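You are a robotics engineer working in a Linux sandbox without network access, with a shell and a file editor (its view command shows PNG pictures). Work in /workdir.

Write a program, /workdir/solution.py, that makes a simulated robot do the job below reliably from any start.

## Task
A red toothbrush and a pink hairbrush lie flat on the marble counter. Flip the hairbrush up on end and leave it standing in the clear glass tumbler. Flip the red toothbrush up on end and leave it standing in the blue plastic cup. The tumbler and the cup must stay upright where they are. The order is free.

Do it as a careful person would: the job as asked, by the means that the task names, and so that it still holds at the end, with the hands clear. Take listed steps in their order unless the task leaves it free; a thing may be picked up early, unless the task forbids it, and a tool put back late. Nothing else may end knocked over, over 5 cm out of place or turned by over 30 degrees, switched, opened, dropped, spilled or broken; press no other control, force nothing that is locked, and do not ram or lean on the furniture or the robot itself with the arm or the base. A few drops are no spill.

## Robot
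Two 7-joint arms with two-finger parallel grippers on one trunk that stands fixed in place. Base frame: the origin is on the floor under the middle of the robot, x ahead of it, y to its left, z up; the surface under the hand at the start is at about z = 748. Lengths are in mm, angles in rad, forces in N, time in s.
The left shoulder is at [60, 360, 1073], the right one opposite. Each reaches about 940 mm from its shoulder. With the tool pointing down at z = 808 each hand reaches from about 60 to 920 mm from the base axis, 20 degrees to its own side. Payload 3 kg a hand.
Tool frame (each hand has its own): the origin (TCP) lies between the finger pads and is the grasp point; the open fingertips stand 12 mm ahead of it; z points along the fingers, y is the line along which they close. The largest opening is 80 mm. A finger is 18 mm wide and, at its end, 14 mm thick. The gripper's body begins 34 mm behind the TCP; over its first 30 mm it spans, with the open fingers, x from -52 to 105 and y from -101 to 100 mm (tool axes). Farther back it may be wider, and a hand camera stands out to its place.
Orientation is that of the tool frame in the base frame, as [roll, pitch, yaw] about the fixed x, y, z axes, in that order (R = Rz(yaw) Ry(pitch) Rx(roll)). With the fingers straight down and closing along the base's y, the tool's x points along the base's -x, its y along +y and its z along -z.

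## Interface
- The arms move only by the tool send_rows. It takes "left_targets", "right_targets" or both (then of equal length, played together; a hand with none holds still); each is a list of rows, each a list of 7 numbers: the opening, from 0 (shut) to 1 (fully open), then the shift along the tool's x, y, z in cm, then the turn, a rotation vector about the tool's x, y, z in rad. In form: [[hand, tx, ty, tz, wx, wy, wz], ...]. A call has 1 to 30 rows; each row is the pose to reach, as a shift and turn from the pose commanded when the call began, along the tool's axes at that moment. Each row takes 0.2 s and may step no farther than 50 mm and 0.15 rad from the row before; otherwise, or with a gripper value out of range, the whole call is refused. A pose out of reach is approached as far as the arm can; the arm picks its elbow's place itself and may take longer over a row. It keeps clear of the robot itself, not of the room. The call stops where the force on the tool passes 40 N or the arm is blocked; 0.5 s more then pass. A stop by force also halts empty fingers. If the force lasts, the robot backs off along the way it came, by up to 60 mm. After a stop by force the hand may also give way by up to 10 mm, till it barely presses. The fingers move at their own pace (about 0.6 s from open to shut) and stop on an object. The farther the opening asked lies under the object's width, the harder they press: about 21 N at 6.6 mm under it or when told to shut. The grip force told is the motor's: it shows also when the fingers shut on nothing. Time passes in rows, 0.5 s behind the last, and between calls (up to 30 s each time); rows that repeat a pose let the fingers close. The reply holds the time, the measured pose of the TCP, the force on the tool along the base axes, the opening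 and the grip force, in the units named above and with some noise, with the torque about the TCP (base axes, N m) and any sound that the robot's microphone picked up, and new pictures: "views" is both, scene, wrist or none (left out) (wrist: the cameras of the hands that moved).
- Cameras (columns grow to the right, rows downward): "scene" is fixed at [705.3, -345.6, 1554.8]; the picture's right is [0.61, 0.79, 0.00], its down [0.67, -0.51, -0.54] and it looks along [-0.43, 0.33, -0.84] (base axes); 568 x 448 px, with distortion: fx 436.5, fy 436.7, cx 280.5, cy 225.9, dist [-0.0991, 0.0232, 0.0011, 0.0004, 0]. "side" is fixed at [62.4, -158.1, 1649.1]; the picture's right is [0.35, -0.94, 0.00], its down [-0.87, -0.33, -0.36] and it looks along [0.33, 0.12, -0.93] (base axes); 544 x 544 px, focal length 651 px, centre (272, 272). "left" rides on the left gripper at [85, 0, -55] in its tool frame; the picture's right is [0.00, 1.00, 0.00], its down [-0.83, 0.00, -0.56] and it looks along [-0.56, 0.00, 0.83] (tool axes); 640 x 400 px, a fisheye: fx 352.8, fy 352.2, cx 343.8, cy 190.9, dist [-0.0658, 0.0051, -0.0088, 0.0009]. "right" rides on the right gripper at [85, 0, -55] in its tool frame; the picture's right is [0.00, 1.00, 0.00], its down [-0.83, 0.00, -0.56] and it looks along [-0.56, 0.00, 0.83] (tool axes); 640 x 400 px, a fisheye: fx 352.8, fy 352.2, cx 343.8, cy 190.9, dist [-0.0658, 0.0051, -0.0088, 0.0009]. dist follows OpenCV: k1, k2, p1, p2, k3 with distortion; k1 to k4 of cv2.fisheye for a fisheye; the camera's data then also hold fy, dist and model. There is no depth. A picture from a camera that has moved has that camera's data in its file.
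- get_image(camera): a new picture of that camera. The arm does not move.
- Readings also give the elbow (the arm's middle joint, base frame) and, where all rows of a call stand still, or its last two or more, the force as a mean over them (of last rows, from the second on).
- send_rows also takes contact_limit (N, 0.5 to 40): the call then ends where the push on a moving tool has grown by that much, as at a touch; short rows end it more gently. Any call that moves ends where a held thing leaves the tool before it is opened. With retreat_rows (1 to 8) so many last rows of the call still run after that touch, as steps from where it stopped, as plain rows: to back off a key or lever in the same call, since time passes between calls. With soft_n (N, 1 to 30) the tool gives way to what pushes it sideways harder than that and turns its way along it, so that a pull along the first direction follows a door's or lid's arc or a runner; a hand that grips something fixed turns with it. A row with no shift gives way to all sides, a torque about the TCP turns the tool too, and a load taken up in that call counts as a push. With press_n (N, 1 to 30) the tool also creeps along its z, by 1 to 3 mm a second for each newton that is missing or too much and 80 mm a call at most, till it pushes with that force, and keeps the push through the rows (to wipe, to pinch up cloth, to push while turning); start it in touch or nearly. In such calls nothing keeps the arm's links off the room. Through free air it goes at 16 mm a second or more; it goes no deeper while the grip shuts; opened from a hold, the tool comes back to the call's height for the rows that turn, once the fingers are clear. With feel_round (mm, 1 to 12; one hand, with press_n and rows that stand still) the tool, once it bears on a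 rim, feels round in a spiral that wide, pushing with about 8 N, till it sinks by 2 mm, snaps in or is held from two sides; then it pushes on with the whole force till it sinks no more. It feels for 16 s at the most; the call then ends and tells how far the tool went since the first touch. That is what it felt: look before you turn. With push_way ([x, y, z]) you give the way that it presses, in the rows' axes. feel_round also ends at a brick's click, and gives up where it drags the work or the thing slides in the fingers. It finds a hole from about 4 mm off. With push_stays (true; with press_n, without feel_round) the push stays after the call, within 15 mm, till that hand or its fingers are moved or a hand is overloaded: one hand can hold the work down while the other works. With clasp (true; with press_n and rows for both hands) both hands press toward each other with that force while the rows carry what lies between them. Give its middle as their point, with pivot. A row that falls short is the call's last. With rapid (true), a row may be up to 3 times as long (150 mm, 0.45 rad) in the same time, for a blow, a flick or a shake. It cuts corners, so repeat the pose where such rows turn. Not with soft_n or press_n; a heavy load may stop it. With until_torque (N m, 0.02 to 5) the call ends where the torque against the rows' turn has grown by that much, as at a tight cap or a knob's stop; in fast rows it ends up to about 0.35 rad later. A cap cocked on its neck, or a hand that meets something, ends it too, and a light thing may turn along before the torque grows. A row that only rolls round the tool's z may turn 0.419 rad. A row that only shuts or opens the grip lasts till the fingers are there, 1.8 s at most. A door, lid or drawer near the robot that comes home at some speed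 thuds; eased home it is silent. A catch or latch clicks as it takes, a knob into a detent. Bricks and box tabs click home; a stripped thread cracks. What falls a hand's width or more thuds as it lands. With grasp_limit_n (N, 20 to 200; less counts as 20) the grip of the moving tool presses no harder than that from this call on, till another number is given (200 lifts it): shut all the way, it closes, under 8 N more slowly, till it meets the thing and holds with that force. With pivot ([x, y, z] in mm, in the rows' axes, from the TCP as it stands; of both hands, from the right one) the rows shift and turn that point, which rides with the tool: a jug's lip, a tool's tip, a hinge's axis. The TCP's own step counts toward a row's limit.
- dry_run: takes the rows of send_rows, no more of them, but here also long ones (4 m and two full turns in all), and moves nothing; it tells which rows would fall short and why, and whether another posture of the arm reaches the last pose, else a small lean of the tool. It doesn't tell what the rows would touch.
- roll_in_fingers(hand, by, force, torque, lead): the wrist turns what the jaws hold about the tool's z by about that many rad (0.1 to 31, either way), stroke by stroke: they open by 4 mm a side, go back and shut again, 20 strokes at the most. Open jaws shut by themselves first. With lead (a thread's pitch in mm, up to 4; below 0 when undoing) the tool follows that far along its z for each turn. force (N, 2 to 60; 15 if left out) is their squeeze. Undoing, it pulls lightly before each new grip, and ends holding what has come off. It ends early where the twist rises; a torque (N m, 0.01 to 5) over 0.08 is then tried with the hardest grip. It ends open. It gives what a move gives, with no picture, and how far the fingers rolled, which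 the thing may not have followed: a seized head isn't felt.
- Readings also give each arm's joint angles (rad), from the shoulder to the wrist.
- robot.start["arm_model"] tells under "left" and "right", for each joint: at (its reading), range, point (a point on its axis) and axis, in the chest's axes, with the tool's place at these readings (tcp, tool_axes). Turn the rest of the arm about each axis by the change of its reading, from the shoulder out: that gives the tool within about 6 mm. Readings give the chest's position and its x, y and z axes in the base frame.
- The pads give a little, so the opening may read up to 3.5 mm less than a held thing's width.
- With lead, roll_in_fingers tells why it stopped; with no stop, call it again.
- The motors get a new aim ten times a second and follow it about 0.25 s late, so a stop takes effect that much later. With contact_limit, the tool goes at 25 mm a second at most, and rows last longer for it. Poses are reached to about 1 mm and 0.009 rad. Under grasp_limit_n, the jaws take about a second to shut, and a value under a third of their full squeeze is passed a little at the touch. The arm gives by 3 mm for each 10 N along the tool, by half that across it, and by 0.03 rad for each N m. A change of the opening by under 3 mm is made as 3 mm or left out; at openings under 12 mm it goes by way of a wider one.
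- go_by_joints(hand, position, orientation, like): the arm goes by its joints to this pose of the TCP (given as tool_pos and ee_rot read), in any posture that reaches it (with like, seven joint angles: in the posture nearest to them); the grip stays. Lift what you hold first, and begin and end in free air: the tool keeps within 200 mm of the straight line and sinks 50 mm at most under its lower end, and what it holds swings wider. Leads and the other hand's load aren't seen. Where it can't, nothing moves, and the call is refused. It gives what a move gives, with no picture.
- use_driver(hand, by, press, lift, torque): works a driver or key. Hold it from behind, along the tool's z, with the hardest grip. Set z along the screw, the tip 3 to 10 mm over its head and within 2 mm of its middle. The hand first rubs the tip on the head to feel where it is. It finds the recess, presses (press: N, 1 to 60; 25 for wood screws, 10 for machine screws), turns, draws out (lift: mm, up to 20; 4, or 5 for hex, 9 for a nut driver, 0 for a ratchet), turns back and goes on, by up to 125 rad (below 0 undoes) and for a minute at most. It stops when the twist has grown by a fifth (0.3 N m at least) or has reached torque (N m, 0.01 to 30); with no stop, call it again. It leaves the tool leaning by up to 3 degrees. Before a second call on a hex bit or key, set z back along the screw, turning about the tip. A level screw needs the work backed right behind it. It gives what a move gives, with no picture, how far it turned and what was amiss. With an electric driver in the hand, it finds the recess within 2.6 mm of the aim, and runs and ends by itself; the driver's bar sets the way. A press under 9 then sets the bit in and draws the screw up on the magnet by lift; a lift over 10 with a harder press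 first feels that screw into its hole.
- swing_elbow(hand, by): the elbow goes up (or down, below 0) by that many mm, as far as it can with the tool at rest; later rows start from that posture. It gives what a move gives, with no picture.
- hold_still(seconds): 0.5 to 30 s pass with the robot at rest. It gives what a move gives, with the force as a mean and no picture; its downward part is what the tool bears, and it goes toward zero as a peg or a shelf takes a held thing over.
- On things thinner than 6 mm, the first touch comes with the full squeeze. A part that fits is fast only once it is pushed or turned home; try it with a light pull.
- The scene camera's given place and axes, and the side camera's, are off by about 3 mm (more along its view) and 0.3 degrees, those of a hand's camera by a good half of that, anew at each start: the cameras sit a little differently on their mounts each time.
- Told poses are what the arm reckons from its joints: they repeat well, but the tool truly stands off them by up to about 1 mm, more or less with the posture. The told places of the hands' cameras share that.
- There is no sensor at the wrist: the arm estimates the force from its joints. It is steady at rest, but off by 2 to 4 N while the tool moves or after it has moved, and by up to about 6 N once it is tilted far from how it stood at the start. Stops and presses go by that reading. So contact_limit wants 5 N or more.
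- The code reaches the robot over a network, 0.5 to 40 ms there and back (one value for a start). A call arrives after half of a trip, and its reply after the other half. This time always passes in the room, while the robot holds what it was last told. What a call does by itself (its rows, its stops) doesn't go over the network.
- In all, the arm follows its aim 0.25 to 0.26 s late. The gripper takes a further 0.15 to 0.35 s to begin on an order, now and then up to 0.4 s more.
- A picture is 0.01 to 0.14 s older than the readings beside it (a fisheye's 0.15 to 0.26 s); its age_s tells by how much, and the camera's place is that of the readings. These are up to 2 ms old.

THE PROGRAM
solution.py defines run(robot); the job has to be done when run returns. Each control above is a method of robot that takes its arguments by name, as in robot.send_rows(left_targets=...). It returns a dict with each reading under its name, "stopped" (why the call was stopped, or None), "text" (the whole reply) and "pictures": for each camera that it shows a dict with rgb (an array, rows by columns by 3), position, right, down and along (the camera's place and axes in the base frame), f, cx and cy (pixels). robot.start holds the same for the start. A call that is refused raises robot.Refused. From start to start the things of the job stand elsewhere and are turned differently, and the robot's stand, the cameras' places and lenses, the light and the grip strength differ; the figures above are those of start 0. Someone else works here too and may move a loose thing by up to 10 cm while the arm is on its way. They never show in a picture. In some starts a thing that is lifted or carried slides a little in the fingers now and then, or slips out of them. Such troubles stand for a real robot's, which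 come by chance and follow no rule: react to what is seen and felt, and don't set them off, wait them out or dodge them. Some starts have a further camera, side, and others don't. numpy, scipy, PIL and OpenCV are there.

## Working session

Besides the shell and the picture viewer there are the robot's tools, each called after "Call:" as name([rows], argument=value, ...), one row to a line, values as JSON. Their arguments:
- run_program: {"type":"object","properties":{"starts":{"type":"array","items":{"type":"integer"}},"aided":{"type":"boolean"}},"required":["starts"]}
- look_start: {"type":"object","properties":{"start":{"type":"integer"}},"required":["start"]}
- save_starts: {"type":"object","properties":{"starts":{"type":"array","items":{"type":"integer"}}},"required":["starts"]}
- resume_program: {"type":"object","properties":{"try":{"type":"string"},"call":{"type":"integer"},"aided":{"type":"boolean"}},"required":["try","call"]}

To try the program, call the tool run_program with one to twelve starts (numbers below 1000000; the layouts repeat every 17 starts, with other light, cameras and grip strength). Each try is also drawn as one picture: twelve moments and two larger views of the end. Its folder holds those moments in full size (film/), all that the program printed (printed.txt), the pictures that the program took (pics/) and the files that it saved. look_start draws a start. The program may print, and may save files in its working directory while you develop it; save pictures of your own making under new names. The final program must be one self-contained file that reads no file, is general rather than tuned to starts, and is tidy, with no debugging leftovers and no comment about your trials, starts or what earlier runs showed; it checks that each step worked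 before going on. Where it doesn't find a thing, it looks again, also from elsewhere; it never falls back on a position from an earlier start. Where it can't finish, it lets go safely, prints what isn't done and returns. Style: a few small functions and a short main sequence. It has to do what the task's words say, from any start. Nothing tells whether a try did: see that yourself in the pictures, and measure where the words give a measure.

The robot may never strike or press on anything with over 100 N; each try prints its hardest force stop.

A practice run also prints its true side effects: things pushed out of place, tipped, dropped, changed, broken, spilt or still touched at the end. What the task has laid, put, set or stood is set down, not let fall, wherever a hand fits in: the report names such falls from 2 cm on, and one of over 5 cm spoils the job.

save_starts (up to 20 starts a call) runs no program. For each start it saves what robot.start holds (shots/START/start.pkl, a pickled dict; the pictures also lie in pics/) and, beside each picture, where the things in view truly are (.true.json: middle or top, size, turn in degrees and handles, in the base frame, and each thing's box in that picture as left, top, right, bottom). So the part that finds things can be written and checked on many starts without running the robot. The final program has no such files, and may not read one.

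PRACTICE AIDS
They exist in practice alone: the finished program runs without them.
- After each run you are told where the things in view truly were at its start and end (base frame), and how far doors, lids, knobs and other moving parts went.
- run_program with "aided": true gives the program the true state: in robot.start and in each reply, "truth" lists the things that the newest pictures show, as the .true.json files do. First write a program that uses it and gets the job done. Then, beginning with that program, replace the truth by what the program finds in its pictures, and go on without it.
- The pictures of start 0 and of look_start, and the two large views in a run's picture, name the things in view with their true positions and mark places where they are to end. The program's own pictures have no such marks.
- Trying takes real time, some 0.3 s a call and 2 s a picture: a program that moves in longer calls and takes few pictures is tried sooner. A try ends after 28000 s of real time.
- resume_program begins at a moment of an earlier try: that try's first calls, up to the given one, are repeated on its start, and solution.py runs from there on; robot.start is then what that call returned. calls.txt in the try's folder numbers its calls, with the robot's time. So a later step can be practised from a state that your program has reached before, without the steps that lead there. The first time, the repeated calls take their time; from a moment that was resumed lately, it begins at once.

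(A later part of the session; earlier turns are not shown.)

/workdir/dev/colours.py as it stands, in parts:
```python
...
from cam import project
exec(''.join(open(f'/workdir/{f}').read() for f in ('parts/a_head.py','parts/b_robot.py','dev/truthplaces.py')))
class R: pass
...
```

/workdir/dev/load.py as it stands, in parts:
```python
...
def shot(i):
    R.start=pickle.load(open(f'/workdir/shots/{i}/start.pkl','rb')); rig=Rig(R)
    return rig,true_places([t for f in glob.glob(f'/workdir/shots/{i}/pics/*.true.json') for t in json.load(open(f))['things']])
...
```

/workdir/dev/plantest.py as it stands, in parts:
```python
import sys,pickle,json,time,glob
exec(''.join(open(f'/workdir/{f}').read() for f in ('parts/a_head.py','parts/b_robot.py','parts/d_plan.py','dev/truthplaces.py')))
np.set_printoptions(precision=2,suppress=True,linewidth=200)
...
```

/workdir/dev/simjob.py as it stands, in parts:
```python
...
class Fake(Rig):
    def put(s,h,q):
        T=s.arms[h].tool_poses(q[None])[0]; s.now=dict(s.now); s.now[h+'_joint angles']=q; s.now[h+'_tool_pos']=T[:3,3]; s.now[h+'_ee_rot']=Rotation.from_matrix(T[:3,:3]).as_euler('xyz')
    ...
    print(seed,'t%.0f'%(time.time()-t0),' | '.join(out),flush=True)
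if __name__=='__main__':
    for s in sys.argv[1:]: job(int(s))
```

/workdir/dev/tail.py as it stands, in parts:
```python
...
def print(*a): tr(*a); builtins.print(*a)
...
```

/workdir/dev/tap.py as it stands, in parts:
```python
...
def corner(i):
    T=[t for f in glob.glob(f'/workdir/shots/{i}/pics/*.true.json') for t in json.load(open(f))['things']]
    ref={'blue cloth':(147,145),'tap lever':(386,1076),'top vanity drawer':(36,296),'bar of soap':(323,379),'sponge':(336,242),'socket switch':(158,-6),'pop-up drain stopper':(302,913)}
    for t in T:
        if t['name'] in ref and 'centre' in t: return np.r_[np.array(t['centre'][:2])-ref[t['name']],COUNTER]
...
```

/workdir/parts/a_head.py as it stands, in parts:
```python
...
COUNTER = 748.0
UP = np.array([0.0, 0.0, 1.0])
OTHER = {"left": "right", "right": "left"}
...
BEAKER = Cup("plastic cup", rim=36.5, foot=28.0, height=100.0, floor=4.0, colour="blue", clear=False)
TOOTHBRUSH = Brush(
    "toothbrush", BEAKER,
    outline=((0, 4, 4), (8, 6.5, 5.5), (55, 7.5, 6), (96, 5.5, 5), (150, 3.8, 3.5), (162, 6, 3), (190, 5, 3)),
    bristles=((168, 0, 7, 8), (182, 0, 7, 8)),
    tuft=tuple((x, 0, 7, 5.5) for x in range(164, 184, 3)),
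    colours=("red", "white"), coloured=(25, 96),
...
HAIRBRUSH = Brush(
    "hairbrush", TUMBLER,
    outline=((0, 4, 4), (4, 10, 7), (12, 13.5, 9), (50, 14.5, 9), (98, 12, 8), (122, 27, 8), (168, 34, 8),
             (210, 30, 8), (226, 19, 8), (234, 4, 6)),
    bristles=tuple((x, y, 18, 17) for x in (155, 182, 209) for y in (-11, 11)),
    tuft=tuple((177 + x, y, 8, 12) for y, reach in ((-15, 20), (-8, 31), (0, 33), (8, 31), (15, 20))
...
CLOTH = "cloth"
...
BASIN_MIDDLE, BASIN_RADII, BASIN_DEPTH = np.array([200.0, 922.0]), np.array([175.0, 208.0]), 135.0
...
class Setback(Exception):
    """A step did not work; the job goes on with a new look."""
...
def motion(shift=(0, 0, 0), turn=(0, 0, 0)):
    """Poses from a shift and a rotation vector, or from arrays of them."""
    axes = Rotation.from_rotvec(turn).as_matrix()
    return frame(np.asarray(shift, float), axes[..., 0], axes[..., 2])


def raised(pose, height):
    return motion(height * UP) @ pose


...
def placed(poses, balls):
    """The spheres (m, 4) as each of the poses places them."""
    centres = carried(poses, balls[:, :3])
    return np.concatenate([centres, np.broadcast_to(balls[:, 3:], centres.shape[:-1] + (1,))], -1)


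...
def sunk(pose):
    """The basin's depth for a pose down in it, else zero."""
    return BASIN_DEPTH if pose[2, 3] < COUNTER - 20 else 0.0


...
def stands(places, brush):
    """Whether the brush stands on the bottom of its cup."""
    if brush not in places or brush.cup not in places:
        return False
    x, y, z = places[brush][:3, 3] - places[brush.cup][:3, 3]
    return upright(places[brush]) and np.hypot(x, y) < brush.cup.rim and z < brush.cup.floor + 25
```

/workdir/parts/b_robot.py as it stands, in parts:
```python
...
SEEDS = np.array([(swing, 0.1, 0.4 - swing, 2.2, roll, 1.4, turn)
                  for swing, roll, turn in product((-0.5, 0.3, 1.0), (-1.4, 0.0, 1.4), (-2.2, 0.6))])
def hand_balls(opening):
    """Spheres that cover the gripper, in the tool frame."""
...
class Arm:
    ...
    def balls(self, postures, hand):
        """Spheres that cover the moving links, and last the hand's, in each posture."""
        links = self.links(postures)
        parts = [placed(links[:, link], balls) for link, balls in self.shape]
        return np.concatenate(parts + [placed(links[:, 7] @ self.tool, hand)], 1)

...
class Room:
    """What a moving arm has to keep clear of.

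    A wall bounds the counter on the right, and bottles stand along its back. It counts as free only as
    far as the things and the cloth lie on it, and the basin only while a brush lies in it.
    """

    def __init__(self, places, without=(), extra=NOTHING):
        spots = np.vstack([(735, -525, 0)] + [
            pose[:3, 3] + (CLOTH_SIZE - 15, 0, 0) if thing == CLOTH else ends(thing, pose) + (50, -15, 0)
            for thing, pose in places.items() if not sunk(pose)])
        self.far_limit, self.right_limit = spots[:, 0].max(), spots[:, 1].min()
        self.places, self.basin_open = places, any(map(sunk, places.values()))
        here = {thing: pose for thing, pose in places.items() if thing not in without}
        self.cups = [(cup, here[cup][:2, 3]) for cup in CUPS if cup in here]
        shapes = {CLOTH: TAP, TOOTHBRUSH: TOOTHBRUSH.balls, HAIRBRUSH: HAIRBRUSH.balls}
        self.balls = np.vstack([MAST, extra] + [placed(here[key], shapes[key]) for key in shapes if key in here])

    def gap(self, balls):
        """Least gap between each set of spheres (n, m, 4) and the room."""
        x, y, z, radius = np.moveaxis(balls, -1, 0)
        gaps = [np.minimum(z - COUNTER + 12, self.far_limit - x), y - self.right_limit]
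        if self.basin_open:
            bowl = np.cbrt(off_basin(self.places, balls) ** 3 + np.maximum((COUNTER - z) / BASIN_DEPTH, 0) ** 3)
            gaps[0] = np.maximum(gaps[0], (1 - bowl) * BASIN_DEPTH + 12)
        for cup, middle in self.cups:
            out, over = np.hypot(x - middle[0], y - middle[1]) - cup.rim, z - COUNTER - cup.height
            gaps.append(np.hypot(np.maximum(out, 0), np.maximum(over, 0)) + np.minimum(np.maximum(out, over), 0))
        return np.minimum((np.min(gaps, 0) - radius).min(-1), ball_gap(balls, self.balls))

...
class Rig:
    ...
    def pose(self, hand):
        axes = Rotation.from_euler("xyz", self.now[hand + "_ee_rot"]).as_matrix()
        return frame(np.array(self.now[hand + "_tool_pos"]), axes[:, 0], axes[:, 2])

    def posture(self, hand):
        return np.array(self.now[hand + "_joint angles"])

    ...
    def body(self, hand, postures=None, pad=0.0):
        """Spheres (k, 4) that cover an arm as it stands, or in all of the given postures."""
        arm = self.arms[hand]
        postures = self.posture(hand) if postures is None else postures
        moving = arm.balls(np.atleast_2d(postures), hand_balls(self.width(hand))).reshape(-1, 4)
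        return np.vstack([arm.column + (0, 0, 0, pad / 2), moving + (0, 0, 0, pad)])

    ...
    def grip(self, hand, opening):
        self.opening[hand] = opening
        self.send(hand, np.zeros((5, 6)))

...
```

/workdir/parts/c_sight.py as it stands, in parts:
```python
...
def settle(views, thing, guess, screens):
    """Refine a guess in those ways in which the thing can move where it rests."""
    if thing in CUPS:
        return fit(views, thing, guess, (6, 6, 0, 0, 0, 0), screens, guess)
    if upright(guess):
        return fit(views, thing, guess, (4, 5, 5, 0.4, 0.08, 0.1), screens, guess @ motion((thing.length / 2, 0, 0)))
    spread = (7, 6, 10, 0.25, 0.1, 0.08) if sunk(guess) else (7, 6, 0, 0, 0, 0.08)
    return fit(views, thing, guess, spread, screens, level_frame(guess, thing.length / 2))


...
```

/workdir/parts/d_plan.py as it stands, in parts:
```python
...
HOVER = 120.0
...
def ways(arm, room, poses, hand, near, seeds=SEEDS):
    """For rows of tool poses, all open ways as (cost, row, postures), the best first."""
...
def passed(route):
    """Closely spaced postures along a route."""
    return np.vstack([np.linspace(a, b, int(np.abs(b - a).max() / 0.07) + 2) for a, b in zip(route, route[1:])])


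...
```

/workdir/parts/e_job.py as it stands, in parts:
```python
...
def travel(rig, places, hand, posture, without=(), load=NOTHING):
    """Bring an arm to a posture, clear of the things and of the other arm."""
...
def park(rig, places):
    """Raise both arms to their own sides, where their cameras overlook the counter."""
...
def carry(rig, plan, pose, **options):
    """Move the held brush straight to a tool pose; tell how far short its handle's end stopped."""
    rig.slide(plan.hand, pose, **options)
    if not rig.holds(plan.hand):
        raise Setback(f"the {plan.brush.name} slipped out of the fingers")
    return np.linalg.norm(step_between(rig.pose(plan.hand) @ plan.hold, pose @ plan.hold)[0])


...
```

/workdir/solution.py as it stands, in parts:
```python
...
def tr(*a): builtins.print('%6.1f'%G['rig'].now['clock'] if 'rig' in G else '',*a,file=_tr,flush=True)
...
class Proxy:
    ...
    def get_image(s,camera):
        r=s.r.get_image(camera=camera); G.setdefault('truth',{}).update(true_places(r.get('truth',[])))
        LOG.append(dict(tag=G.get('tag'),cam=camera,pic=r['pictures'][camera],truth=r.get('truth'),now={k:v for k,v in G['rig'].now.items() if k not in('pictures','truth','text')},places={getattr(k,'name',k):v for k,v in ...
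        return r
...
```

```bash
cd /workdir && cut -c1-200 runs/029_start106/trace.txt
```

```text
 146.4    survey plast OK n4 m0.78 e0.25 [ 434. -100.  748.]   
 146.4    survey tumbl OK n4 m0.38 e0.07 [296. -56. 748.]   
 146.4    survey tooth OK n7 m0.60 e0.15 [453. -83. 754.] (array([-0.38, -0.33,  0.86]), 'roll 23')  err [  5.   7.   4. -12. -11.  -8.]
 146.4    survey hairb OK n64 m0.78 e0.22 [574. 349. 646.] (array([ 0.9 ,  0.41, -0.13]), 'roll 3')  err [   3.    3. -111.    4.   -3. -140.]
 146.4 SURVEY missing [] cpu 22.6
 146.4 PLAN hairbrush left stand cost 13.0 d 135 tilt -8 side 1 toward 0 cpu 2.2
 183.5  watcher at [ 151. -252.  309.] cpu 0.3
 183.5    aim m0.82 d13 err [  -1.   -1. -123.   -2.   -0. -142.]
 193.0    aim m0.76 d10 err [  -6.   -3. -131.   -5.   -6. -139.]
 198.4  pick None w 60.2
 198.4    stopped send_rows stopped in row 6 (left hand): the held thing left the tool; the commanded pose is now the measured one
 200.3 Setback: the hairbrush slipped out of the fingers.
 206.3    let_go hairb OK n2 m0.79 e0.44 [586. 348. 635.] (array([ 0.89,  0.46, -0.05]), 'roll -5') d17 err [  -2.    3. -122.   -1.    1. -135.]
 215.6    survey plast OK n1 m0.82 e0.25 [ 434. -100.  748.]  d1 err [-0.  2.]
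 215.6    survey tumbl OK n1 m0.37 e0.07 [295. -56. 748.]  d0 err [-1. -0.]
 215.6    survey tooth OK n1 m0.61 e0.15 [453. -83. 753.] (array([-0.38, -0.33,  0.86]), 'roll 28') d2 err [  5.   8.   3. -12.  -9.  -9.]
 215.6    survey hairb OK n2 m0.78 e0.22 [587. 348. 639.] (array([ 0.89,  0.45, -0.08]), 'roll 2') d5 err [  -0.    3. -118.    1.   -2. -137.]
 215.6 SURVEY missing [] cpu 0.8
 215.6 PLAN hairbrush left stand cost 13.5 d 149 tilt -8 side 1 toward 0 cpu 1.7
 230.4  watcher at [ 204. -345.  365.] cpu 0.3
 230.4    aim m0.80 d13 err [  -2.    3. -125.   -2.   -1. -149.]
 240.1    aim m0.79 d10 err [  -0.    3. -124.    1.   -0. -140.]
 245.6  pick None w 64.0
 256.2    insert tumbl OK n1 m0.25 e-0.00 [298. -55. 748.]  d3 err [2. 1.]
 256.2    held m0.47 e0.18 butt [-0.7 -2.3 -8.7] deg [ 3.4 -4.8  1.1] err [ -3.  -2. -12.  28.   2. -12.]
 262.8    insert tumbl OK n1 m0.25 e0.00 [299. -54. 748.]  d4 err [3. 2.]
 262.8    held m0.45 e0.15 butt [2.3 2.8 6.5] deg [ 8.5  1.4 -1.2] err [ -9.   1.  -8.  24.   1. -12.]
 268.1  insert True w 61.0
 273.5    let_go hairb OK n1 m0.75 e0.58 [269. -53. 765.] (array([ 0.57, -0.01,  0.82]), 'roll -3') d31 err [ -5.   1.   5.  27.   2. -14.]
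 280.7    survey plast OK n1 m0.79 e0.24 [435. -99. 748.]  d1 err [1. 3.]
 280.7    survey tumbl OK n1 m0.34 e0.04 [294. -57. 748.]  d2 err [-2. -1.]
 280.7    survey tooth OK n1 m0.68 e0.12 [451. -83. 747.] (array([-0.35, -0.33,  0.88]), 'roll 23') d6 err [  3.   7.  -3.  -7. -10. -12.]
 280.7    survey hairb OK n1 m0.78 e0.49 [269. -55. 763.] (array([0.56, 0.01, 0.83]), 'roll 2') d4 err [ -5.  -1.   3.  23.   4. -13.]
 280.7 SURVEY missing [] cpu 0.8
 280.7 Done: the toothbrush stands in the plastic cup.
 280.7 Done: the hairbrush stands in the tumbler.
```

Call:
resume_program(try="023_start1", call=95, aided=true)

```text
start 1: the program ran to its end; ended at 328 s after 89 calls; force stops 1, the hardest at 97 N; side effects: beaker was pushed out of place; picture: runs/030_start1/film.png
truly, at the start (base frame, mm): hairbrush middle [342.0, 251.0, 768.0], turned -91.0 degrees; tumbler top [462.0, 90.0, 760.0], turned 136.0 degrees; toothbrush middle [266.0, 88.0, 756.0], turned -97.0 degrees; beaker top [377.0, -112.0, 752.0], turned -169.0 degrees; plastic cup middle [377.0, -112.0, 798.0], turned -169.0 degrees; bar of soap middle [785.0, -200.0, 772.0], turned -81.0 degrees; lid middle [895.0, -185.0, 949.0], turned -80.0 degrees; tumbler middle [462.0, 90.0, 794.0], turned 136.0 degrees; soap dish middle [785.0, -200.0, 760.0], turned -85.0 degrees; tap lever middle [848.0, 497.0, 844.0], turned to -0.0 degrees (shut 0.0, open 40.0); soap pump bottle pump middle [897.0, -61.0, 906.0], slid to -0.0 (shut 0.0, open 13.0); tap temperature dial middle [867.0, 496.0, 836.0], turned to 0.0 degrees (shut 0.0, open 90.0); top vanity drawer middle [498.0, -283.0, 653.0], slid to 0.0 (shut 0.0, open 575.0); blue cloth middle [609.0, -434.0, 749.0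], its own corners [[462.0, -579.0, 749.0], [743.0, -581.0, 749.0], [751.0, -298.0, 749.0], [469.0, -295.0, 749.0]], 100% lying open; mouthwash bottle middle [895.0, -185.0, 854.0], turned -80.0 degrees; sponge middle [798.0, -337.0, 764.0]
truly, at the end (base frame, mm): hairbrush middle [464.0, 119.0, 865.0], turned 92.0 degrees; tumbler top [463.0, 89.0, 760.0], turned 135.0 degrees; toothbrush middle [333.0, -155.0, 838.0], turned -56.0 degrees; beaker top [327.0, -137.0, 752.0], turned -148.0 degrees
truly, parts that move: tap lever turns from 0 (shut) to 40 (open) degrees: -0 at the start, -0 to -0 on the way, -0 at the end; soap pump bottle pump slides from 0 (shut) to 13 (open) mm: -0 at the start, -0 to -0 on the way, -0 at the end; tap temperature dial turns from 0 (shut) to 90 (open) degrees: 0 at the start, 0 to 0 on the way, 0 at the end; top vanity drawer slides from 0 (shut) to 575 (open) mm: 0 at the start, 0 to 0 on the way, 0 at the end; pop-up drain stopper slides from 0 (shut) to 10 (open) mm: -0 at the start, -0 to -0 on the way, -0 at the end; second vanity drawer slides from 0 (shut) to 575 (open) mm: 0 at the start, 0 to 0 on the way, 0 at the end; spray bottle trigger turns from 0 (shut) to 20 (open) degrees: -0 at the start, -0 to -0 on the way, -0 at the end
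resumed; keys ['chest position', 'chest axes', 'taken', 'truth', 'pictures', 'arm_model']
Setback: the right arm was stopped: stopped (right hand): the force on the tool passed its limit at 97 N (the readings are from after the stop); the commanded pose is now the measured one.
Setback: the hairbrush did not go into the tumbler.
Done: the toothbrush stands in the plastic cup.
Done: the hairbrush stands in the tumbler.
```

```bash
cd /workdir && cut -c1-200 runs/030_start1/trace.txt; cat runs/030_start1/calls.txt | head -40; tail -12 runs/023_start1/trace.txt | cut -c1-200
```

```text
 155.7    refused go_by_joints it found no way there; nothing moved
 158.3    refused go_by_joints it found no way there; nothing moved
 159.2    refused go_by_joints it found no way there; nothing moved
 159.2    stopped go_by_joints stopped (right hand): the force on the tool passed its limit at 97 N (the readings are from after the stop); t
 159.2    posture off [ 0.24 -0.02  0.02 -0.57  0.11 -0.17  0.01]
 161.2 Setback: the right arm was stopped: stopped (right hand): the force on the tool passed its limit at 97 N (the readings are from after the stop); the commanded pose is now the measured one.
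 167.5    survey plast OK n4 m0.74 e0.27 [ 326. -134.  748.]   
 167.5    survey tumbl OK n4 m0.46 e0.12 [464.  91. 748.]   
 167.5    survey tooth OK n7 m0.69 e0.25 [ 317. -122.  750.] (array([ 0.24, -0.39,  0.89]), 'roll 10')  err [ 1.  1. -1. 11. -7. -6.]
 167.5    survey hairb OK n64 m0.79 e0.28 [779. 258. 620.] (array([-0.53,  0.85,  0.06]), 'roll 12')  err [  -4.    2. -137.   -4.    2. -122.]
 167.5 SURVEY missing [] cpu 25.7
 167.5 PLAN hairbrush left stand cost 15.1 d 134 tilt -8 side 1 toward 72 cpu 0.7
 204.0  watcher at [ 201. -338.  365.] cpu 0.3
 204.0    aim m0.86 d14 err [   2.    3. -150.    1.    1. -129.]
 213.5    aim m0.71 d11 err [  -0.    4. -158.    2.    2. -118.]
 219.2  pick None w 60.1
 229.9    insert tumbl OK n1 m0.43 e0.06 [464.  90. 748.]  d1 err [ 2. -0.]
 229.9    held m0.67 e0.26 butt [ 1.4  3.2 18.4] deg [-1.4  7.  -1.4] err [-4. -2.  0. 13. 29. -6.]
 229.9  insert False w 60.1
 231.2 Setback: the hairbrush did not go into the tumbler.
 245.6  lay_back None w 59.8
 247.5    let_go hairb OK n65 m0.60 e0.07 [773. 246. 633.] (array([-0.41,  0.91, -0.07]), 'roll -4') d622 err [  -8.   -9. -124.   15.    3. -140.]
 270.8    survey plast OK n1 m0.80 e0.28 [ 325. -134.  748.]  d1 err [-2.  3.]
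 270.8    survey tumbl OK n1 m0.45 e0.11 [464.  91. 748.]  d0 err [1. 1.]
 270.8    survey tooth OK n1 m0.68 e0.24 [ 317. -122.  750.] (array([ 0.24, -0.38,  0.89]), 'roll 12') d1 err [ 2.  1. -0. 12. -7. -6.]
 270.8    survey hairb OK n2 m0.78 e0.27 [779. 257. 620.] (array([-0.51,  0.86,  0.05]), 'roll 10') d22 err [  -3.    2. -137.   -1.    2. -126.]
 270.8 SURVEY missing [] cpu 1.2
 270.8 PLAN hairbrush left stand cost 14.4 d 148 tilt -8 side 1 toward 90 cpu 1.4
 280.9  watcher at [-368. -206.  578.] cpu 0.5
 280.9    aim m0.86 d13 err [   3.    3. -148.   -0.   -0. -128.]
 290.4    aim m0.70 d5 err [   3.    4. -146.    1.    2. -124.]
 295.8  pick None w 63.7
 307.3    insert tumbl OK n1 m0.49 e0.05 [461.  87. 748.]  d5 err [-2. -3.]
 307.3    held m0.79 e0.11 butt [2.4 7.8 9.6] deg [-1.1  2.3 -2.9] err [-4. -4.  2.  2. 32. -2.]
 312.3    insert tumbl OK n1 m0.31 e0.01 [461.  87. 748.]  d4 err [-2. -3.]
 312.3    held m0.80 e0.10 butt [ 0.5 -1.5  3.7] deg [-1.5  0.7  0.6] err [-4. -8.  2.  3. 31. -1.]
 316.3  insert True w 63.7
 321.8    let_go hairb OK n1 m0.72 e0.43 [465.  76. 762.] (array([0.01, 0.45, 0.89]), 'roll -21') d8 err [-2.  8.  2.  6. 11.  1.]
 327.4    survey plast OK n1 m0.79 e0.27 [ 326. -134.  748.]  d0 err [-1.  3.]
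 327.4    survey tumbl OK n1 m0.43 e0.08 [463.  89. 748.]  d1 err [0. 0.]
 327.4    survey tooth OK n1 m0.69 e0.24 [ 315. -122.  749.] (array([ 0.25, -0.37,  0.89]), 'roll 15') d2 err [-0.  0. -1. 12. -6. -6.]
 327.4    survey hairb OK n1 m0.66 e0.37 [468.  70. 764.] (array([-0.02,  0.54,  0.84]), 'roll -5') d19 err [  1.   2.   4.   4.  27. -10.]
 327.4 SURVEY missing [] cpu 0.9
 327.4 Done: the toothbrush stands in the plastic cup.
 327.4 Done: the hairbrush stands in the tumbler.
1 1.9 s go_by_joints
2 3.8 s go_by_joints
3 3.8 s get_image
4 3.9 s get_image
5 3.9 s get_image
6 4.0 s get_image
7 18.2 s send_rows
8 19.6 s go_by_joints
9 21.2 s go_by_joints
10 22.8 s go_by_joints
11 25.1 s go_by_joints
12 27.3 s go_by_joints
13 27.3 s get_image
14 32.0 s send_rows
15 32.0 s get_image
16 33.0 s send_rows
17 34.7 s send_rows
18 36.6 s send_rows
19 38.9 s send_rows
20 41.5 s go_by_joints
21 42.6 s go_by_joints
22 42.6 s get_image
23 42.7 s get_image
24 42.7 s get_image
25 42.7 s get_image
26 44.0 s send_rows
27 48.0 s send_rows
28 48.0 s get_image
29 48.1 s get_image
30 48.1 s get_image
31 48.1 s get_image
32 50.5 s send_rows
33 51.9 s send_rows
34 53.8 s send_rows
35 55.3 s send_rows
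36 57.4 s send_rows
37 57.4 s get_image
38 57.5 s get_image
39 59.8 s go_by_joints
40 62.0 s go_by_joints
 176.3    survey tooth OK n1 m0.74 e0.26 [357. -96. 749.] (array([ 0.4 , -0.3 ,  0.87]), 'roll -17') d1 err [ -5.   6.  -1.  15.  -6. -12.]
 176.3    survey hairb NO n34 m0.41 e0.03 [165. 552. 757.] (array([ 0.02, -1.  ,  0.  ]), 'roll 0') d357 err [-618.  297.    0. -489. -136.    0.]
 189.2    survey hairb NO n34 m0.29 e0.03 [231. 146. 757.] (array([-0.38,  0.92,  0.  ]), 'roll 0') d347 err [-552. -109.    0. -518.  -91.    0.]
 203.4    survey hairb NO n34 m0.29 e0.01 [ 186. -583.  760.] (array([-0.24,  0.96,  0.12]), 'roll 116') d964 err [-597. -839.    3. -530. -812.   32.]
 218.8    survey hairb NO n34 m0.29 e0.01 [ 186. -583.  760.] (array([-0.24,  0.96,  0.12]), 'roll 116') d964 err [-597. -839.    3. -530. -812.   32.]
 235.1    survey hairb NO n34 m0.29 e0.01 [ 186. -583.  760.] (array([-0.24,  0.96,  0.12]), 'roll 116') d964 err [-597. -839.    3. -530. -812.   32.]
 253.6    survey hairb NO n34 m0.29 e0.01 [ 186. -583.  760.] (array([-0.24,  0.96,  0.12]), 'roll 116') d964 err [-597. -839.    3. -530. -812.   32.]
 272.0    survey hairb NO n34 m0.29 e0.01 [ 186. -583.  760.] (array([-0.24,  0.96,  0.12]), 'roll 116') d964 err [-597. -839.    3. -530. -812.   32.]
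 293.0    survey hairb NO n34 m0.29 e0.01 [ 186. -583.  760.] (array([-0.24,  0.96,  0.12]), 'roll 116') d964 err [-597. -839.    3. -530. -812.   32.]
 293.0 SURVEY missing ['hairbrush'] cpu 112.5
 293.0 Done: the toothbrush stands in the plastic cup.
 293.0 Not done: the hairbrush was not seen standing in the tumbler.
```

View /workdir/runs/030_start1/film.png

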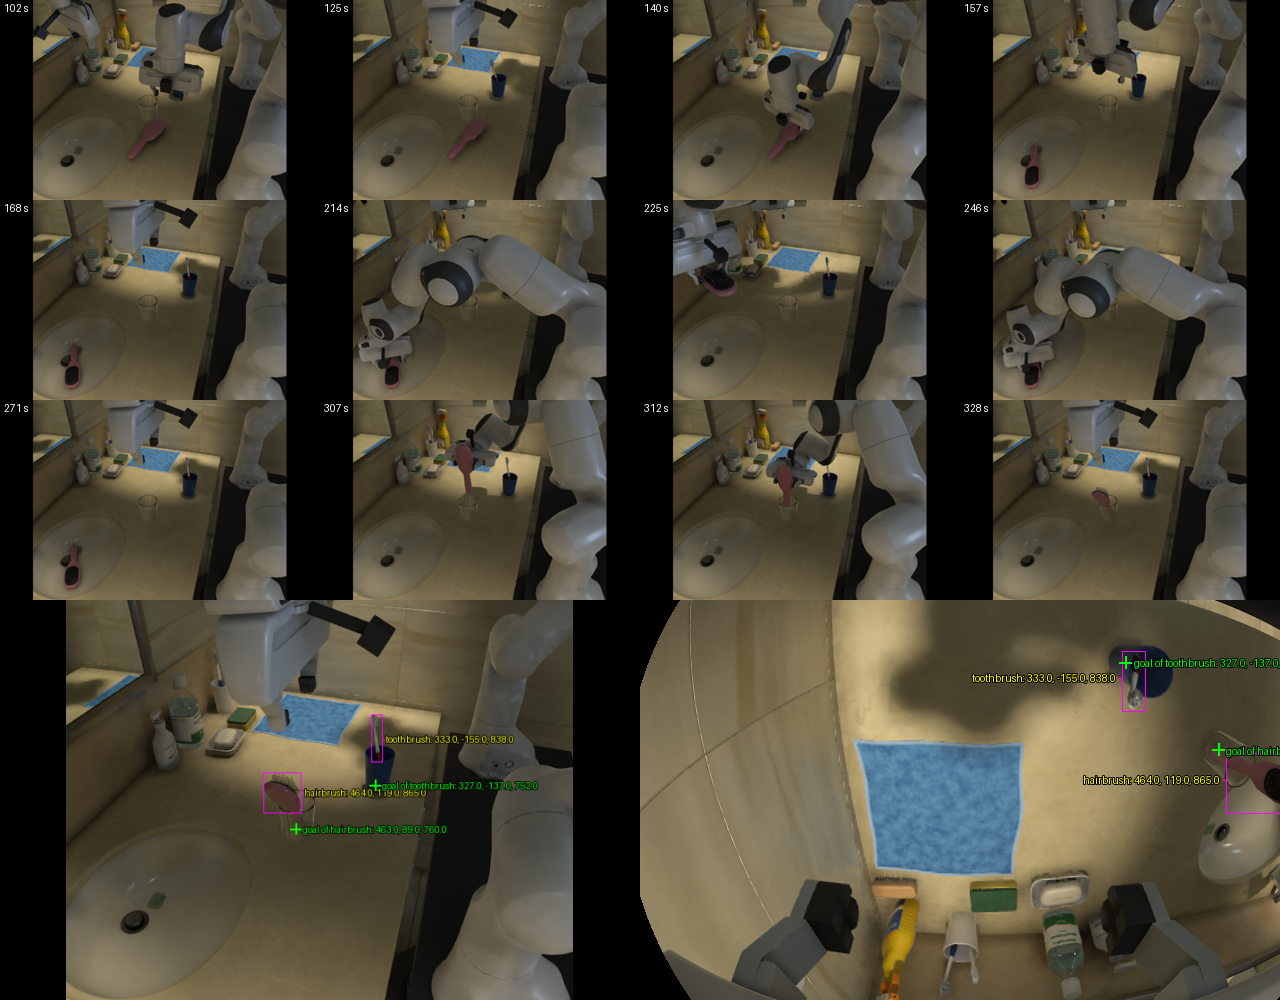

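```bash
cd /workdir && export OMP_NUM_THREADS=1 OPENBLAS_NUM_THREADS=1; cat > /tmp/p0.py <<'E'
exec(open('/workdir/dev/simjob.py').read().split("if __name__")[0])
class Low(Fake):
    def swing(s,h,route):
        B=s.arms[h].balls(passed([s.posture(h),*route]),hand_balls(80)); s.low.append((round((B[...,2]-B[...,3]).min()),len(route))); s.put(h,route[-1])
out=[]
for i in sorted(map(int,os.listdir('/workdir/shots'))):
    shot(i); rig=Low(R); rig.low=[]; z0=min(rig.pose(h)[2,3] for h in OTHER); park(rig,{}); out.append((i,round(z0),min(rig.low)[0],max(n for _,n in rig.low)))
print(out); print(min(o[2] for o in out))
E
python /tmp/p0.py
```

```text
[(0, 982, 969, 1), (1, 1021, 1008, 1), (2, 1023, 1010, 1), (3, 999, 986, 1), (4, 991, 978, 1), (5, 973, 960, 1), (6, 1009, 997, 1), (7, 1006, 993, 1), (8, 1005, 992, 1), (9, 987, 974, 1), (10, 1008, 995, 1), (11, 1031, 1018, 1), (12, 975, 962, 1), (13, 1019, 1006, 1), (14, 992, 979, 1), (15, 1039, 1027, 1), (16, 1024, 1010, 1), (17, 992, 978, 1), (18, 1062, 1048, 1), (19, 1041, 1028, 1), (20, 1007, 993, 1), (21, 1016, 1003, 1), (22, 1021, 1008, 1), (23, 979, 967, 1), (24, 1041, 1029, 1), (25, 1066, 1053, 1), (26, 1054, 1040, 1), (27, 1014, 1000, 1), (28, 1006, 994, 1), (29, 1050, 1037, 1), (30, 1032, 1018, 1), (31, 998, 984, 1), (32, 1035, 1022, 1), (33, 981, 969, 1), (34, 981, 968, 1), (35, 975, 962, 1), (36, 973, 960, 1), (37, 1005, 992, 1), (38, 999, 985, 1), (39, 1076, 1063, 1), (40, 973, 960, 1), (41, 1048, 1035, 1), (42, 1002, 989, 1), (43, 1010, 997, 1), (44, 979, 967, 1), (45, 980, 966, 1), (46, 1044, 1031, 1), (47, 1020, 1007, 1), (48, 975, 962, 1), (49, 1026, 1013, 1), (50, 993, 980, 1), (51, 1024, 1012, 1), (52, 1005, 993, 1), (53, 1040, 1027, 1), (54, 1011, 999, 1), (55, 1005, 992, 1), (56, 990, 977, 1)]
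960
```

```bash
cd /workdir && python - <<'E'
def sub(p,a,b):
    s=open(p).read(); assert s.count(a)==1,(p,a,s.count(a)); open(p,'w').write(s.replace(a,b))
A,B,C,D,E=['parts/'+n for n in ('a_head.py','b_robot.py','c_sight.py','d_plan.py','e_job.py')]
sub(B,'''    far as the things and the cloth lie on it, and the basin only while a brush lies in it.
''','''    far as the things and the cloth lie on it, and the basin only while a brush lies in it. Until something
    has been seen, a cup may stand anywhere.
''')
sub(B,'''        self.places, self.basin_open = places, any(map(sunk, places.values()))
''','''        self.floor = COUNTER - 12 if places else COUNTER + BEAKER.height
        self.places, self.basin_open = places, any(map(sunk, places.values()))
''')
sub(B,"np.minimum(z - COUNTER + 12, self.far_limit - x)","np.minimum(z - self.floor, self.far_limit - x)")
sub(C,"if sunk(guess) else (7, 6, 0, 0, 0, 0.08)","if sunk(guess) and len(views) > 1 else (7, 6, 0, 0, 0, 0.08)")
E
cat > dev/basindrop.py <<'E'

# ---- practice: let the brush fall into the basin on purpose, once
_stand=stand; COUNT={}; RND=np.random.default_rng()
def next_plan(rig,places,missing,_f=next_plan):
    if not stands(places,HAIRBRUSH): return _f(rig,places,missing+[TOOTHBRUSH])
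def stand(rig,places,plan):
    n=COUNT[plan.brush]=COUNT.get(plan.brush,0)+1
    if n>1: return _stand(rig,places,plan)
    hand=plan.hand; arm=rig.arms[hand]
    carry(rig,plan,raised(plan.grasp,HOVER))
    mid=places[CLOTH][:3,3]+np.r_[BASIN_MIDDLE,0]
    poses=np.array([motion(mid+(RND.uniform(-90,-20),RND.uniform(-110,60),RND.uniform(130,170)),UP*RND.uniform(-3.1,3.1))@motion(turn=(RND.uniform(-.7,.7),RND.uniform(-.3,.3),0))@motion((-130,0,0)) for _ in range(60)])
    load=placed(plan.hold,plan.brush.balls)
    W=ways(arm,Room(places,[plan.brush],rig.body(OTHER[hand],pad=45)),(poses@np.linalg.inv(plan.hold))[:,None],np.vstack([hand_balls(80),load]),rig.posture(hand),SEEDS[::3])
    if not W: tr('NO DROP'); return _stand(rig,places,plan)
    travel(rig,places,hand,W[min(len(W)-1,int(RND.integers(4)))][2][0],[plan.brush],load)
    rig.grip(hand,80); rig.robot.hold_still(seconds=1)
    for c in ('left','right','scene'):
        T=[t for t in rig.robot.r.get_image(camera=c)['truth'] if t['name']==plan.brush.name]
        if T: tr('LANDED',T[0]); break
    raise Setback('dropped for practice')
E
./build.sh dev && cat dev/basindrop.py >> solution.py && python -m py_compile solution.py
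```

```text
1319 solution.py
```

Call:
run_program(starts=[4,5,8,9,12,13], aided=true)

```text
start 4: the program ran to its end; ended at 156 s after 95 calls; force stops 0; side effects: none; picture: runs/031_start4/film.png
truly, at the start (base frame, mm): hairbrush middle [335.0, 391.0, 768.0], turned 84.0 degrees; tumbler top [296.0, -56.0, 760.0], turned 38.0 degrees; toothbrush middle [334.0, -291.0, 756.0], turned 165.0 degrees; beaker top [434.0, -102.0, 752.0], turned 39.0 degrees; plastic cup middle [434.0, -102.0, 798.0], turned 39.0 degrees; tumbler middle [296.0, -56.0, 794.0], turned 38.0 degrees; blue cloth middle [609.0, -384.0, 749.0], its own corners [[462.0, -529.0, 749.0], [743.0, -531.0, 749.0], [751.0, -248.0, 749.0], [469.0, -245.0, 749.0]], 100% lying open; top vanity drawer middle [498.0, -233.0, 653.0], slid to 0.0 (shut 0.0, open 575.0); bar of soap middle [785.0, -150.0, 772.0], turned -81.0 degrees; soap dish middle [785.0, -150.0, 760.0], turned -85.0 degrees; sponge middle [798.0, -287.0, 764.0]; lid middle [895.0, -135.0, 949.0], turned -80.0 degrees; mouthwash bottle middle [895.0, -135.0, 854.0], turned -80.0 degrees; spray bottle trigger middle [833.0, -467.0, 973.0], turned to -0.0 degrees (shut 0.0, open 20.0); toothbrush middle [875.0, -336.0, 846.0], turned 134.0 degrees; soap pump bottle pump middle [897.0, -11.0, 906.0], slid to -0.0 (shut 0.0, open 13.0)
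truly, at the end (base frame, mm): hairbrush middle [724.0, 392.0, 626.0], turned 74.0 degrees; tumbler top [296.0, -56.0, 760.0], turned 38.0 degrees; toothbrush middle [334.0, -291.0, 756.0], turned 165.0 degrees; beaker top [434.0, -102.0, 752.0], turned 39.0 degrees; socket switch middle [620.0, -535.0, 1147.0], turned to -7.0 degrees (shut -7.0, open 7.0)
truly, parts that move: top vanity drawer slides from 0 (shut) to 575 (open) mm: 0 at the start, 0 to 0 on the way, 0 at the end; spray bottle trigger turns from 0 (shut) to 20 (open) degrees: -0 at the start, -0 to -0 on the way, -0 at the end; soap pump bottle pump slides from 0 (shut) to 13 (open) mm: -0 at the start, -0 to -0 on the way, -0 at the end; socket switch turns from -7 (shut) to 7 (open) degrees: -7 at the start, -7 to -7 on the way, -7 at the end; towel ring turns from 0 (shut) to 100 (open) degrees: 0 at the start, 0 to 0 on the way, 0 at the end; second vanity drawer slides from 0 (shut) to 575 (open) mm: 0 at the start, 0 to 0 on the way, 0 at the end; pop-up drain stopper slides from 0 (shut) to 10 (open) mm: -0 at the start, -0 to -0 on the way, -0 at the end; tap lever turns from 0 (shut) to 40 (open) degrees: -0 at the start, -0 to -0 on the way, -0 at the end
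Setback: the hairbrush no longer lies where it did.
Setback: the hairbrush slipped out of the fingers.
Setback: dropped for practice.
Not done: the toothbrush was not seen standing in the plastic cup.
Not done: the hairbrush was not seen standing in the tumbler.

start 5: the program ran to its end; ended at 99 s after 52 calls; force stops 0; side effects: none; picture: runs/031_start5/film.png
truly, at the start (base frame, mm): hairbrush middle [434.0, 494.0, 768.0], turned 99.0 degrees; tumbler top [273.0, 0.0, 760.0], turned -13.0 degrees; toothbrush middle [358.0, -212.0, 756.0], turned -63.0 degrees; beaker top [391.0, -53.0, 752.0], turned -17.0 degrees; plastic cup middle [391.0, -53.0, 798.0], turned -17.0 degrees; bar of soap middle [785.0, -200.0, 772.0], turned -81.0 degrees; lid middle [895.0, -185.0, 949.0], turned -80.0 degrees; soap pump bottle pump middle [897.0, -61.0, 906.0], slid to -0.0 (shut 0.0, open 13.0); soap dish middle [785.0, -200.0, 760.0], turned -85.0 degrees; mouthwash bottle middle [895.0, -185.0, 854.0], turned -80.0 degrees; soap pump bottle middle [900.0, -70.0, 816.0], turned -75.0 degrees; sponge middle [798.0, -337.0, 764.0]; top vanity drawer middle [498.0, -283.0, 653.0], slid to 0.0 (shut 0.0, open 575.0); tap lever middle [848.0, 497.0, 844.0], turned to -0.0 degrees (shut 0.0, open 40.0); tumbler middle [273.0, 0.0, 794.0], turned -13.0 degrees; blue cloth middle [609.0, -434.0, 749.0], its own corners [[462.0, -579.0, 749.0], [743.0, -581.0, 749.0], [751.0, -298.0, 749.0], [469.0, -295.0, 749.0]], 100% lying open
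truly, at the end (base frame, mm): hairbrush middle [707.0, 333.0, 637.0], turned 78.0 degrees; tumbler top [273.0, 0.0, 760.0], turned -13.0 degrees; toothbrush middle [358.0, -212.0, 756.0], turned -63.0 degrees; beaker top [391.0, -53.0, 752.0], turned -17.0 degrees
truly, parts that move: soap pump bottle pump slides from 0 (shut) to 13 (open) mm: -0 at the start, -0 to -0 on the way, -0 at the end; top vanity drawer slides from 0 (shut) to 575 (open) mm: 0 at the start, 0 to 0 on the way, 0 at the end; tap lever turns from 0 (shut) to 40 (open) degrees: -0 at the start, -0 to -0 on the way, -0 at the end; towel ring turns from 0 (shut) to 100 (open) degrees: 0 at the start, 0 to 0 on the way, 0 at the end; tap temperature dial turns from 0 (shut) to 90 (open) degrees: 0 at the start, 0 to 0 on the way, 0 at the end; pop-up drain stopper slides from 0 (shut) to 10 (open) mm: -0 at the start, -0 to -0 on the way, -0 at the end
Setback: the hairbrush no longer lies where it did.
Setback: dropped for practice.
Not done: the toothbrush was not seen standing in the plastic cup.
Not done: the hairbrush was not seen standing in the tumbler.

start 8: the program ran to its end; ended at 155 s after 87 calls; force stops 0; side effects: none; picture: runs/031_start8/film.png
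truly, at the start (base frame, mm): hairbrush middle [294.0, 583.0, 768.0], turned -104.0 degrees; tumbler top [425.0, 282.0, 760.0], turned -25.0 degrees; toothbrush middle [240.0, -190.0, 756.0], turned -87.0 degrees; beaker top [303.0, 165.0, 752.0], turned -159.0 degrees; plastic cup middle [303.0, 165.0, 798.0], turned -159.0 degrees; soap pump bottle pump middle [897.0, -11.0, 906.0], slid to -0.0 (shut 0.0, open 13.0); lid middle [895.0, -135.0, 949.0], turned -80.0 degrees; tumbler middle [425.0, 282.0, 794.0], turned -25.0 degrees; towel ring middle [156.0, 735.0, 604.0], turned to 0.0 degrees (shut 0.0, open 100.0); bar of soap middle [785.0, -150.0, 772.0], turned -81.0 degrees; soap dish middle [785.0, -150.0, 760.0], turned -85.0 degrees
truly, at the end (base frame, mm): hairbrush middle [722.0, 382.0, 627.0], turned 90.0 degrees; tumbler top [425.0, 282.0, 760.0], turned -25.0 degrees; toothbrush middle [240.0, -190.0, 756.0], turned -87.0 degrees; beaker top [303.0, 165.0, 752.0], turned -159.0 degrees; tumbler middle [425.0, 282.0, 794.0], turned -25.0 degrees
truly, parts that move: soap pump bottle pump slides from 0 (shut) to 13 (open) mm: -0 at the start, -0 to -0 on the way, -0 at the end; towel ring turns from 0 (shut) to 100 (open) degrees: 0 at the start, 0 to 0 on the way, 0 at the end; pop-up drain stopper slides from 0 (shut) to 10 (open) mm: -0 at the start, -0 to -0 on the way, -0 at the end; tap lever turns from 0 (shut) to 40 (open) degrees: -0 at the start, -0 to -0 on the way, -0 at the end; tap temperature dial turns from 0 (shut) to 90 (open) degrees: 0 at the start, 0 to 0 on the way, 0 at the end
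Setback: the hairbrush no longer lies where it did.
Setback: dropped for practice.
Not done: the toothbrush was not seen standing in the plastic cup.
Not done: the hairbrush was not seen standing in the tumbler.

start 9: the program ran to its end; ended at 144 s after 99 calls; force stops 0; side effects: none; picture: runs/031_start9/film.png
truly, at the start (base frame, mm): hairbrush middle [336.0, 467.0, 768.0], turned -53.0 degrees; tumbler top [407.0, 118.0, 760.0], turned -132.0 degrees; toothbrush middle [294.0, -202.0, 756.0], turned -11.0 degrees; beaker top [260.0, -97.0, 752.0], turned 99.0 degrees; tumbler middle [407.0, 118.0, 794.0], turned -132.0 degrees; plastic cup middle [260.0, -97.0, 798.0], turned 99.0 degrees; top vanity drawer middle [498.0, -233.0, 653.0], slid to 0.0 (shut 0.0, open 575.0); bar of soap middle [785.0, -150.0, 772.0], turned -81.0 degrees; soap dish middle [785.0, -150.0, 760.0], turned -85.0 degrees; tap lever middle [848.0, 547.0, 844.0], turned to -0.0 degrees (shut 0.0, open 40.0); blue cloth middle [609.0, -384.0, 749.0], its own corners [[462.0, -529.0, 749.0], [743.0, -531.0, 749.0], [751.0, -248.0, 749.0], [470.0, -245.0, 749.0]], 100% lying open; tap temperature dial middle [867.0, 546.0, 836.0], turned to 0.0 degrees (shut 0.0, open 90.0); lid middle [895.0, -135.0, 949.0], turned -80.0 degrees; soap pump bottle pump middle [897.0, -10.0, 906.0], slid to -0.0 (shut 0.0, open 13.0); sponge middle [798.0, -287.0, 764.0]; mouthwash bottle middle [895.0, -135.0, 854.0], turned -80.0 degrees
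truly, at the end (base frame, mm): hairbrush middle [434.0, 109.0, 865.0], turned -17.0 degrees; tumbler top [406.0, 118.0, 760.0], turned -132.0 degrees; toothbrush middle [294.0, -202.0, 756.0], turned -11.0 degrees; beaker top [260.0, -97.0, 752.0], turned 99.0 degrees; socket switch middle [620.0, -535.0, 1147.0], turned to -7.0 degrees (shut -7.0, open 7.0)
truly, parts that move: top vanity drawer slides from 0 (shut) to 575 (open) mm: 0 at the start, 0 to 0 on the way, 0 at the end; tap lever turns from 0 (shut) to 40 (open) degrees: -0 at the start, -0 to -0 on the way, -0 at the end; tap temperature dial turns from 0 (shut) to 90 (open) degrees: 0 at the start, 0 to 0 on the way, 0 at the end; soap pump bottle pump slides from 0 (shut) to 13 (open) mm: -0 at the start, -0 to -0 on the way, -0 at the end; socket switch turns from -7 (shut) to 7 (open) degrees: -7 at the start, -7 to -7 on the way, -7 at the end; towel ring turns from 0 (shut) to 100 (open) degrees: 0 at the start, 0 to 0 on the way, 0 at the end; pop-up drain stopper slides from 0 (shut) to 10 (open) mm: -0 at the start, -0 to -0 on the way, -0 at the end; second vanity drawer slides from 0 (shut) to 575 (open) mm: 0 at the start, 0 to 0 on the way, 0 at the end
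Setback: the hairbrush no longer lies where it did.
Setback: the hairbrush slipped out of the fingers.
Not done: the toothbrush was not seen standing in the plastic cup.
Done: the hairbrush stands in the tumbler.

start 12: the program ran to its end; ended at 168 s after 101 calls; force stops 0; side effects: none; picture: runs/031_start12/film.png
truly, at the start (base frame, mm): hairbrush middle [424.0, 408.0, 768.0], turned 133.0 degrees; tumbler top [515.0, -13.0, 760.0], turned 147.0 degrees; toothbrush middle [404.0, -307.0, 756.0], turned -104.0 degrees; beaker top [494.0, -187.0, 752.0], turned -164.0 degrees; plastic cup middle [494.0, -187.0, 798.0], turned -164.0 degrees; tumbler middle [515.0, -13.0, 794.0], turned 147.0 degrees; blue cloth middle [659.0, -384.0, 749.0], its own corners [[512.0, -529.0, 749.0], [793.0, -531.0, 749.0], [801.0, -248.0, 749.0], [520.0, -245.0, 749.0]], 100% lying open; top vanity drawer middle [548.0, -233.0, 653.0], slid to 0.0 (shut 0.0, open 575.0); bar of soap middle [835.0, -150.0, 772.0], turned -81.0 degrees; soap dish middle [835.0, -150.0, 760.0], turned -85.0 degrees; sponge middle [848.0, -287.0, 764.0]; spray bottle trigger middle [883.0, -467.0, 973.0], turned to -0.0 degrees (shut 0.0, open 20.0); lid middle [945.0, -135.0, 949.0], turned -80.0 degrees; soap pump bottle pump middle [947.0, -10.0, 906.0], slid to -0.0 (shut 0.0, open 13.0)
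truly, at the end (base frame, mm): hairbrush middle [540.0, 2.0, 865.0], turned 37.0 degrees; tumbler top [515.0, -13.0, 760.0], turned 147.0 degrees; toothbrush middle [404.0, -307.0, 756.0], turned -104.0 degrees; beaker top [494.0, -187.0, 752.0], turned -164.0 degrees
truly, parts that move: top vanity drawer slides from 0 (shut) to 575 (open) mm: 0 at the start, 0 to 0 on the way, 0 at the end; spray bottle trigger turns from 0 (shut) to 20 (open) degrees: -0 at the start, -0 to -0 on the way, -0 at the end; soap pump bottle pump slides from 0 (shut) to 13 (open) mm: -0 at the start, -0 to -0 on the way, -0 at the end; towel ring turns from 0 (shut) to 100 (open) degrees: 0 at the start, 0 to 0 on the way, 0 at the end; tap lever turns from 0 (shut) to 40 (open) degrees: -0 at the start, -0 to -0 on the way, -0 at the end; tap temperature dial turns from 0 (shut) to 90 (open) degrees: 0 at the start, 0 to 0 on the way, 0 at the end; pop-up drain stopper slides from 0 (shut) to 10 (open) mm: -0 at the start, -0 to -0 on the way, -0 at the end; second vanity drawer slides from 0 (shut) to 575 (open) mm: 0 at the start, 0 to 0 on the way, 0 at the end
Setback: the hairbrush no longer lies where it did.
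Setback: dropped for practice.
Not done: the toothbrush was not seen standing in the plastic cup.
Done: the hairbrush stands in the tumbler.

start 13: the program ran to its end; ended at 145 s after 98 calls; force stops 0; side effects: none; picture: runs/031_start13/film.png
truly, at the start (base frame, mm): hairbrush middle [499.0, 354.0, 768.0], turned 34.0 degrees; tumbler top [539.0, 95.0, 760.0], turned -2.0 degrees; toothbrush middle [445.0, -309.0, 756.0], turned -55.0 degrees; beaker top [408.0, -47.0, 752.0], turned 97.0 degrees; tumbler middle [539.0, 95.0, 794.0], turned -2.0 degrees; plastic cup middle [408.0, -47.0, 798.0], turned 97.0 degrees; blue cloth middle [709.0, -384.0, 749.0], its own corners [[562.0, -529.0, 749.0], [843.0, -531.0, 749.0], [851.0, -248.0, 749.0], [569.0, -245.0, 749.0]], 100% lying open; top vanity drawer middle [598.0, -233.0, 653.0], slid to 0.0 (shut 0.0, open 575.0); bar of soap middle [885.0, -150.0, 772.0], turned -81.0 degrees; soap dish middle [885.0, -150.0, 760.0], turned -85.0 degrees; lid middle [995.0, -135.0, 949.0], turned -80.0 degrees; sponge middle [898.0, -287.0, 764.0]
truly, at the end (base frame, mm): hairbrush middle [556.0, 118.0, 865.0], turned 52.0 degrees; tumbler top [539.0, 95.0, 760.0], turned -3.0 degrees; toothbrush middle [445.0, -309.0, 756.0], turned -55.0 degrees; beaker top [408.0, -47.0, 752.0], turned 97.0 degrees
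truly, parts that move: top vanity drawer slides from 0 (shut) to 575 (open) mm: 0 at the start, 0 to 0 on the way, 0 at the end; pop-up drain stopper slides from 0 (shut) to 10 (open) mm: -0 at the start, -0 to -0 on the way, -0 at the end; tap lever turns from 0 (shut) to 40 (open) degrees: -0 at the start, -0 to -0 on the way, -0 at the end; soap pump bottle pump slides from 0 (shut) to 13 (open) mm: -0 at the start, -0 to -0 on the way, -0 at the end; spray bottle trigger turns from 0 (shut) to 20 (open) degrees: -0 at the start, -0 to -0 on the way, -0 at the end; tap temperature dial turns from 0 (shut) to 90 (open) degrees: 0 at the start, 0 to 0 on the way, 0 at the end; towel ring turns from 0 (shut) to 100 (open) degrees: 0 at the start, 0 to 0 on the way, 0 at the end
Setback: the hairbrush no longer lies where it did.
Setback: the hairbrush slipped out of the fingers.
Not done: the toothbrush was not seen standing in the plastic cup.
Done: the hairbrush stands in the tumbler.
```

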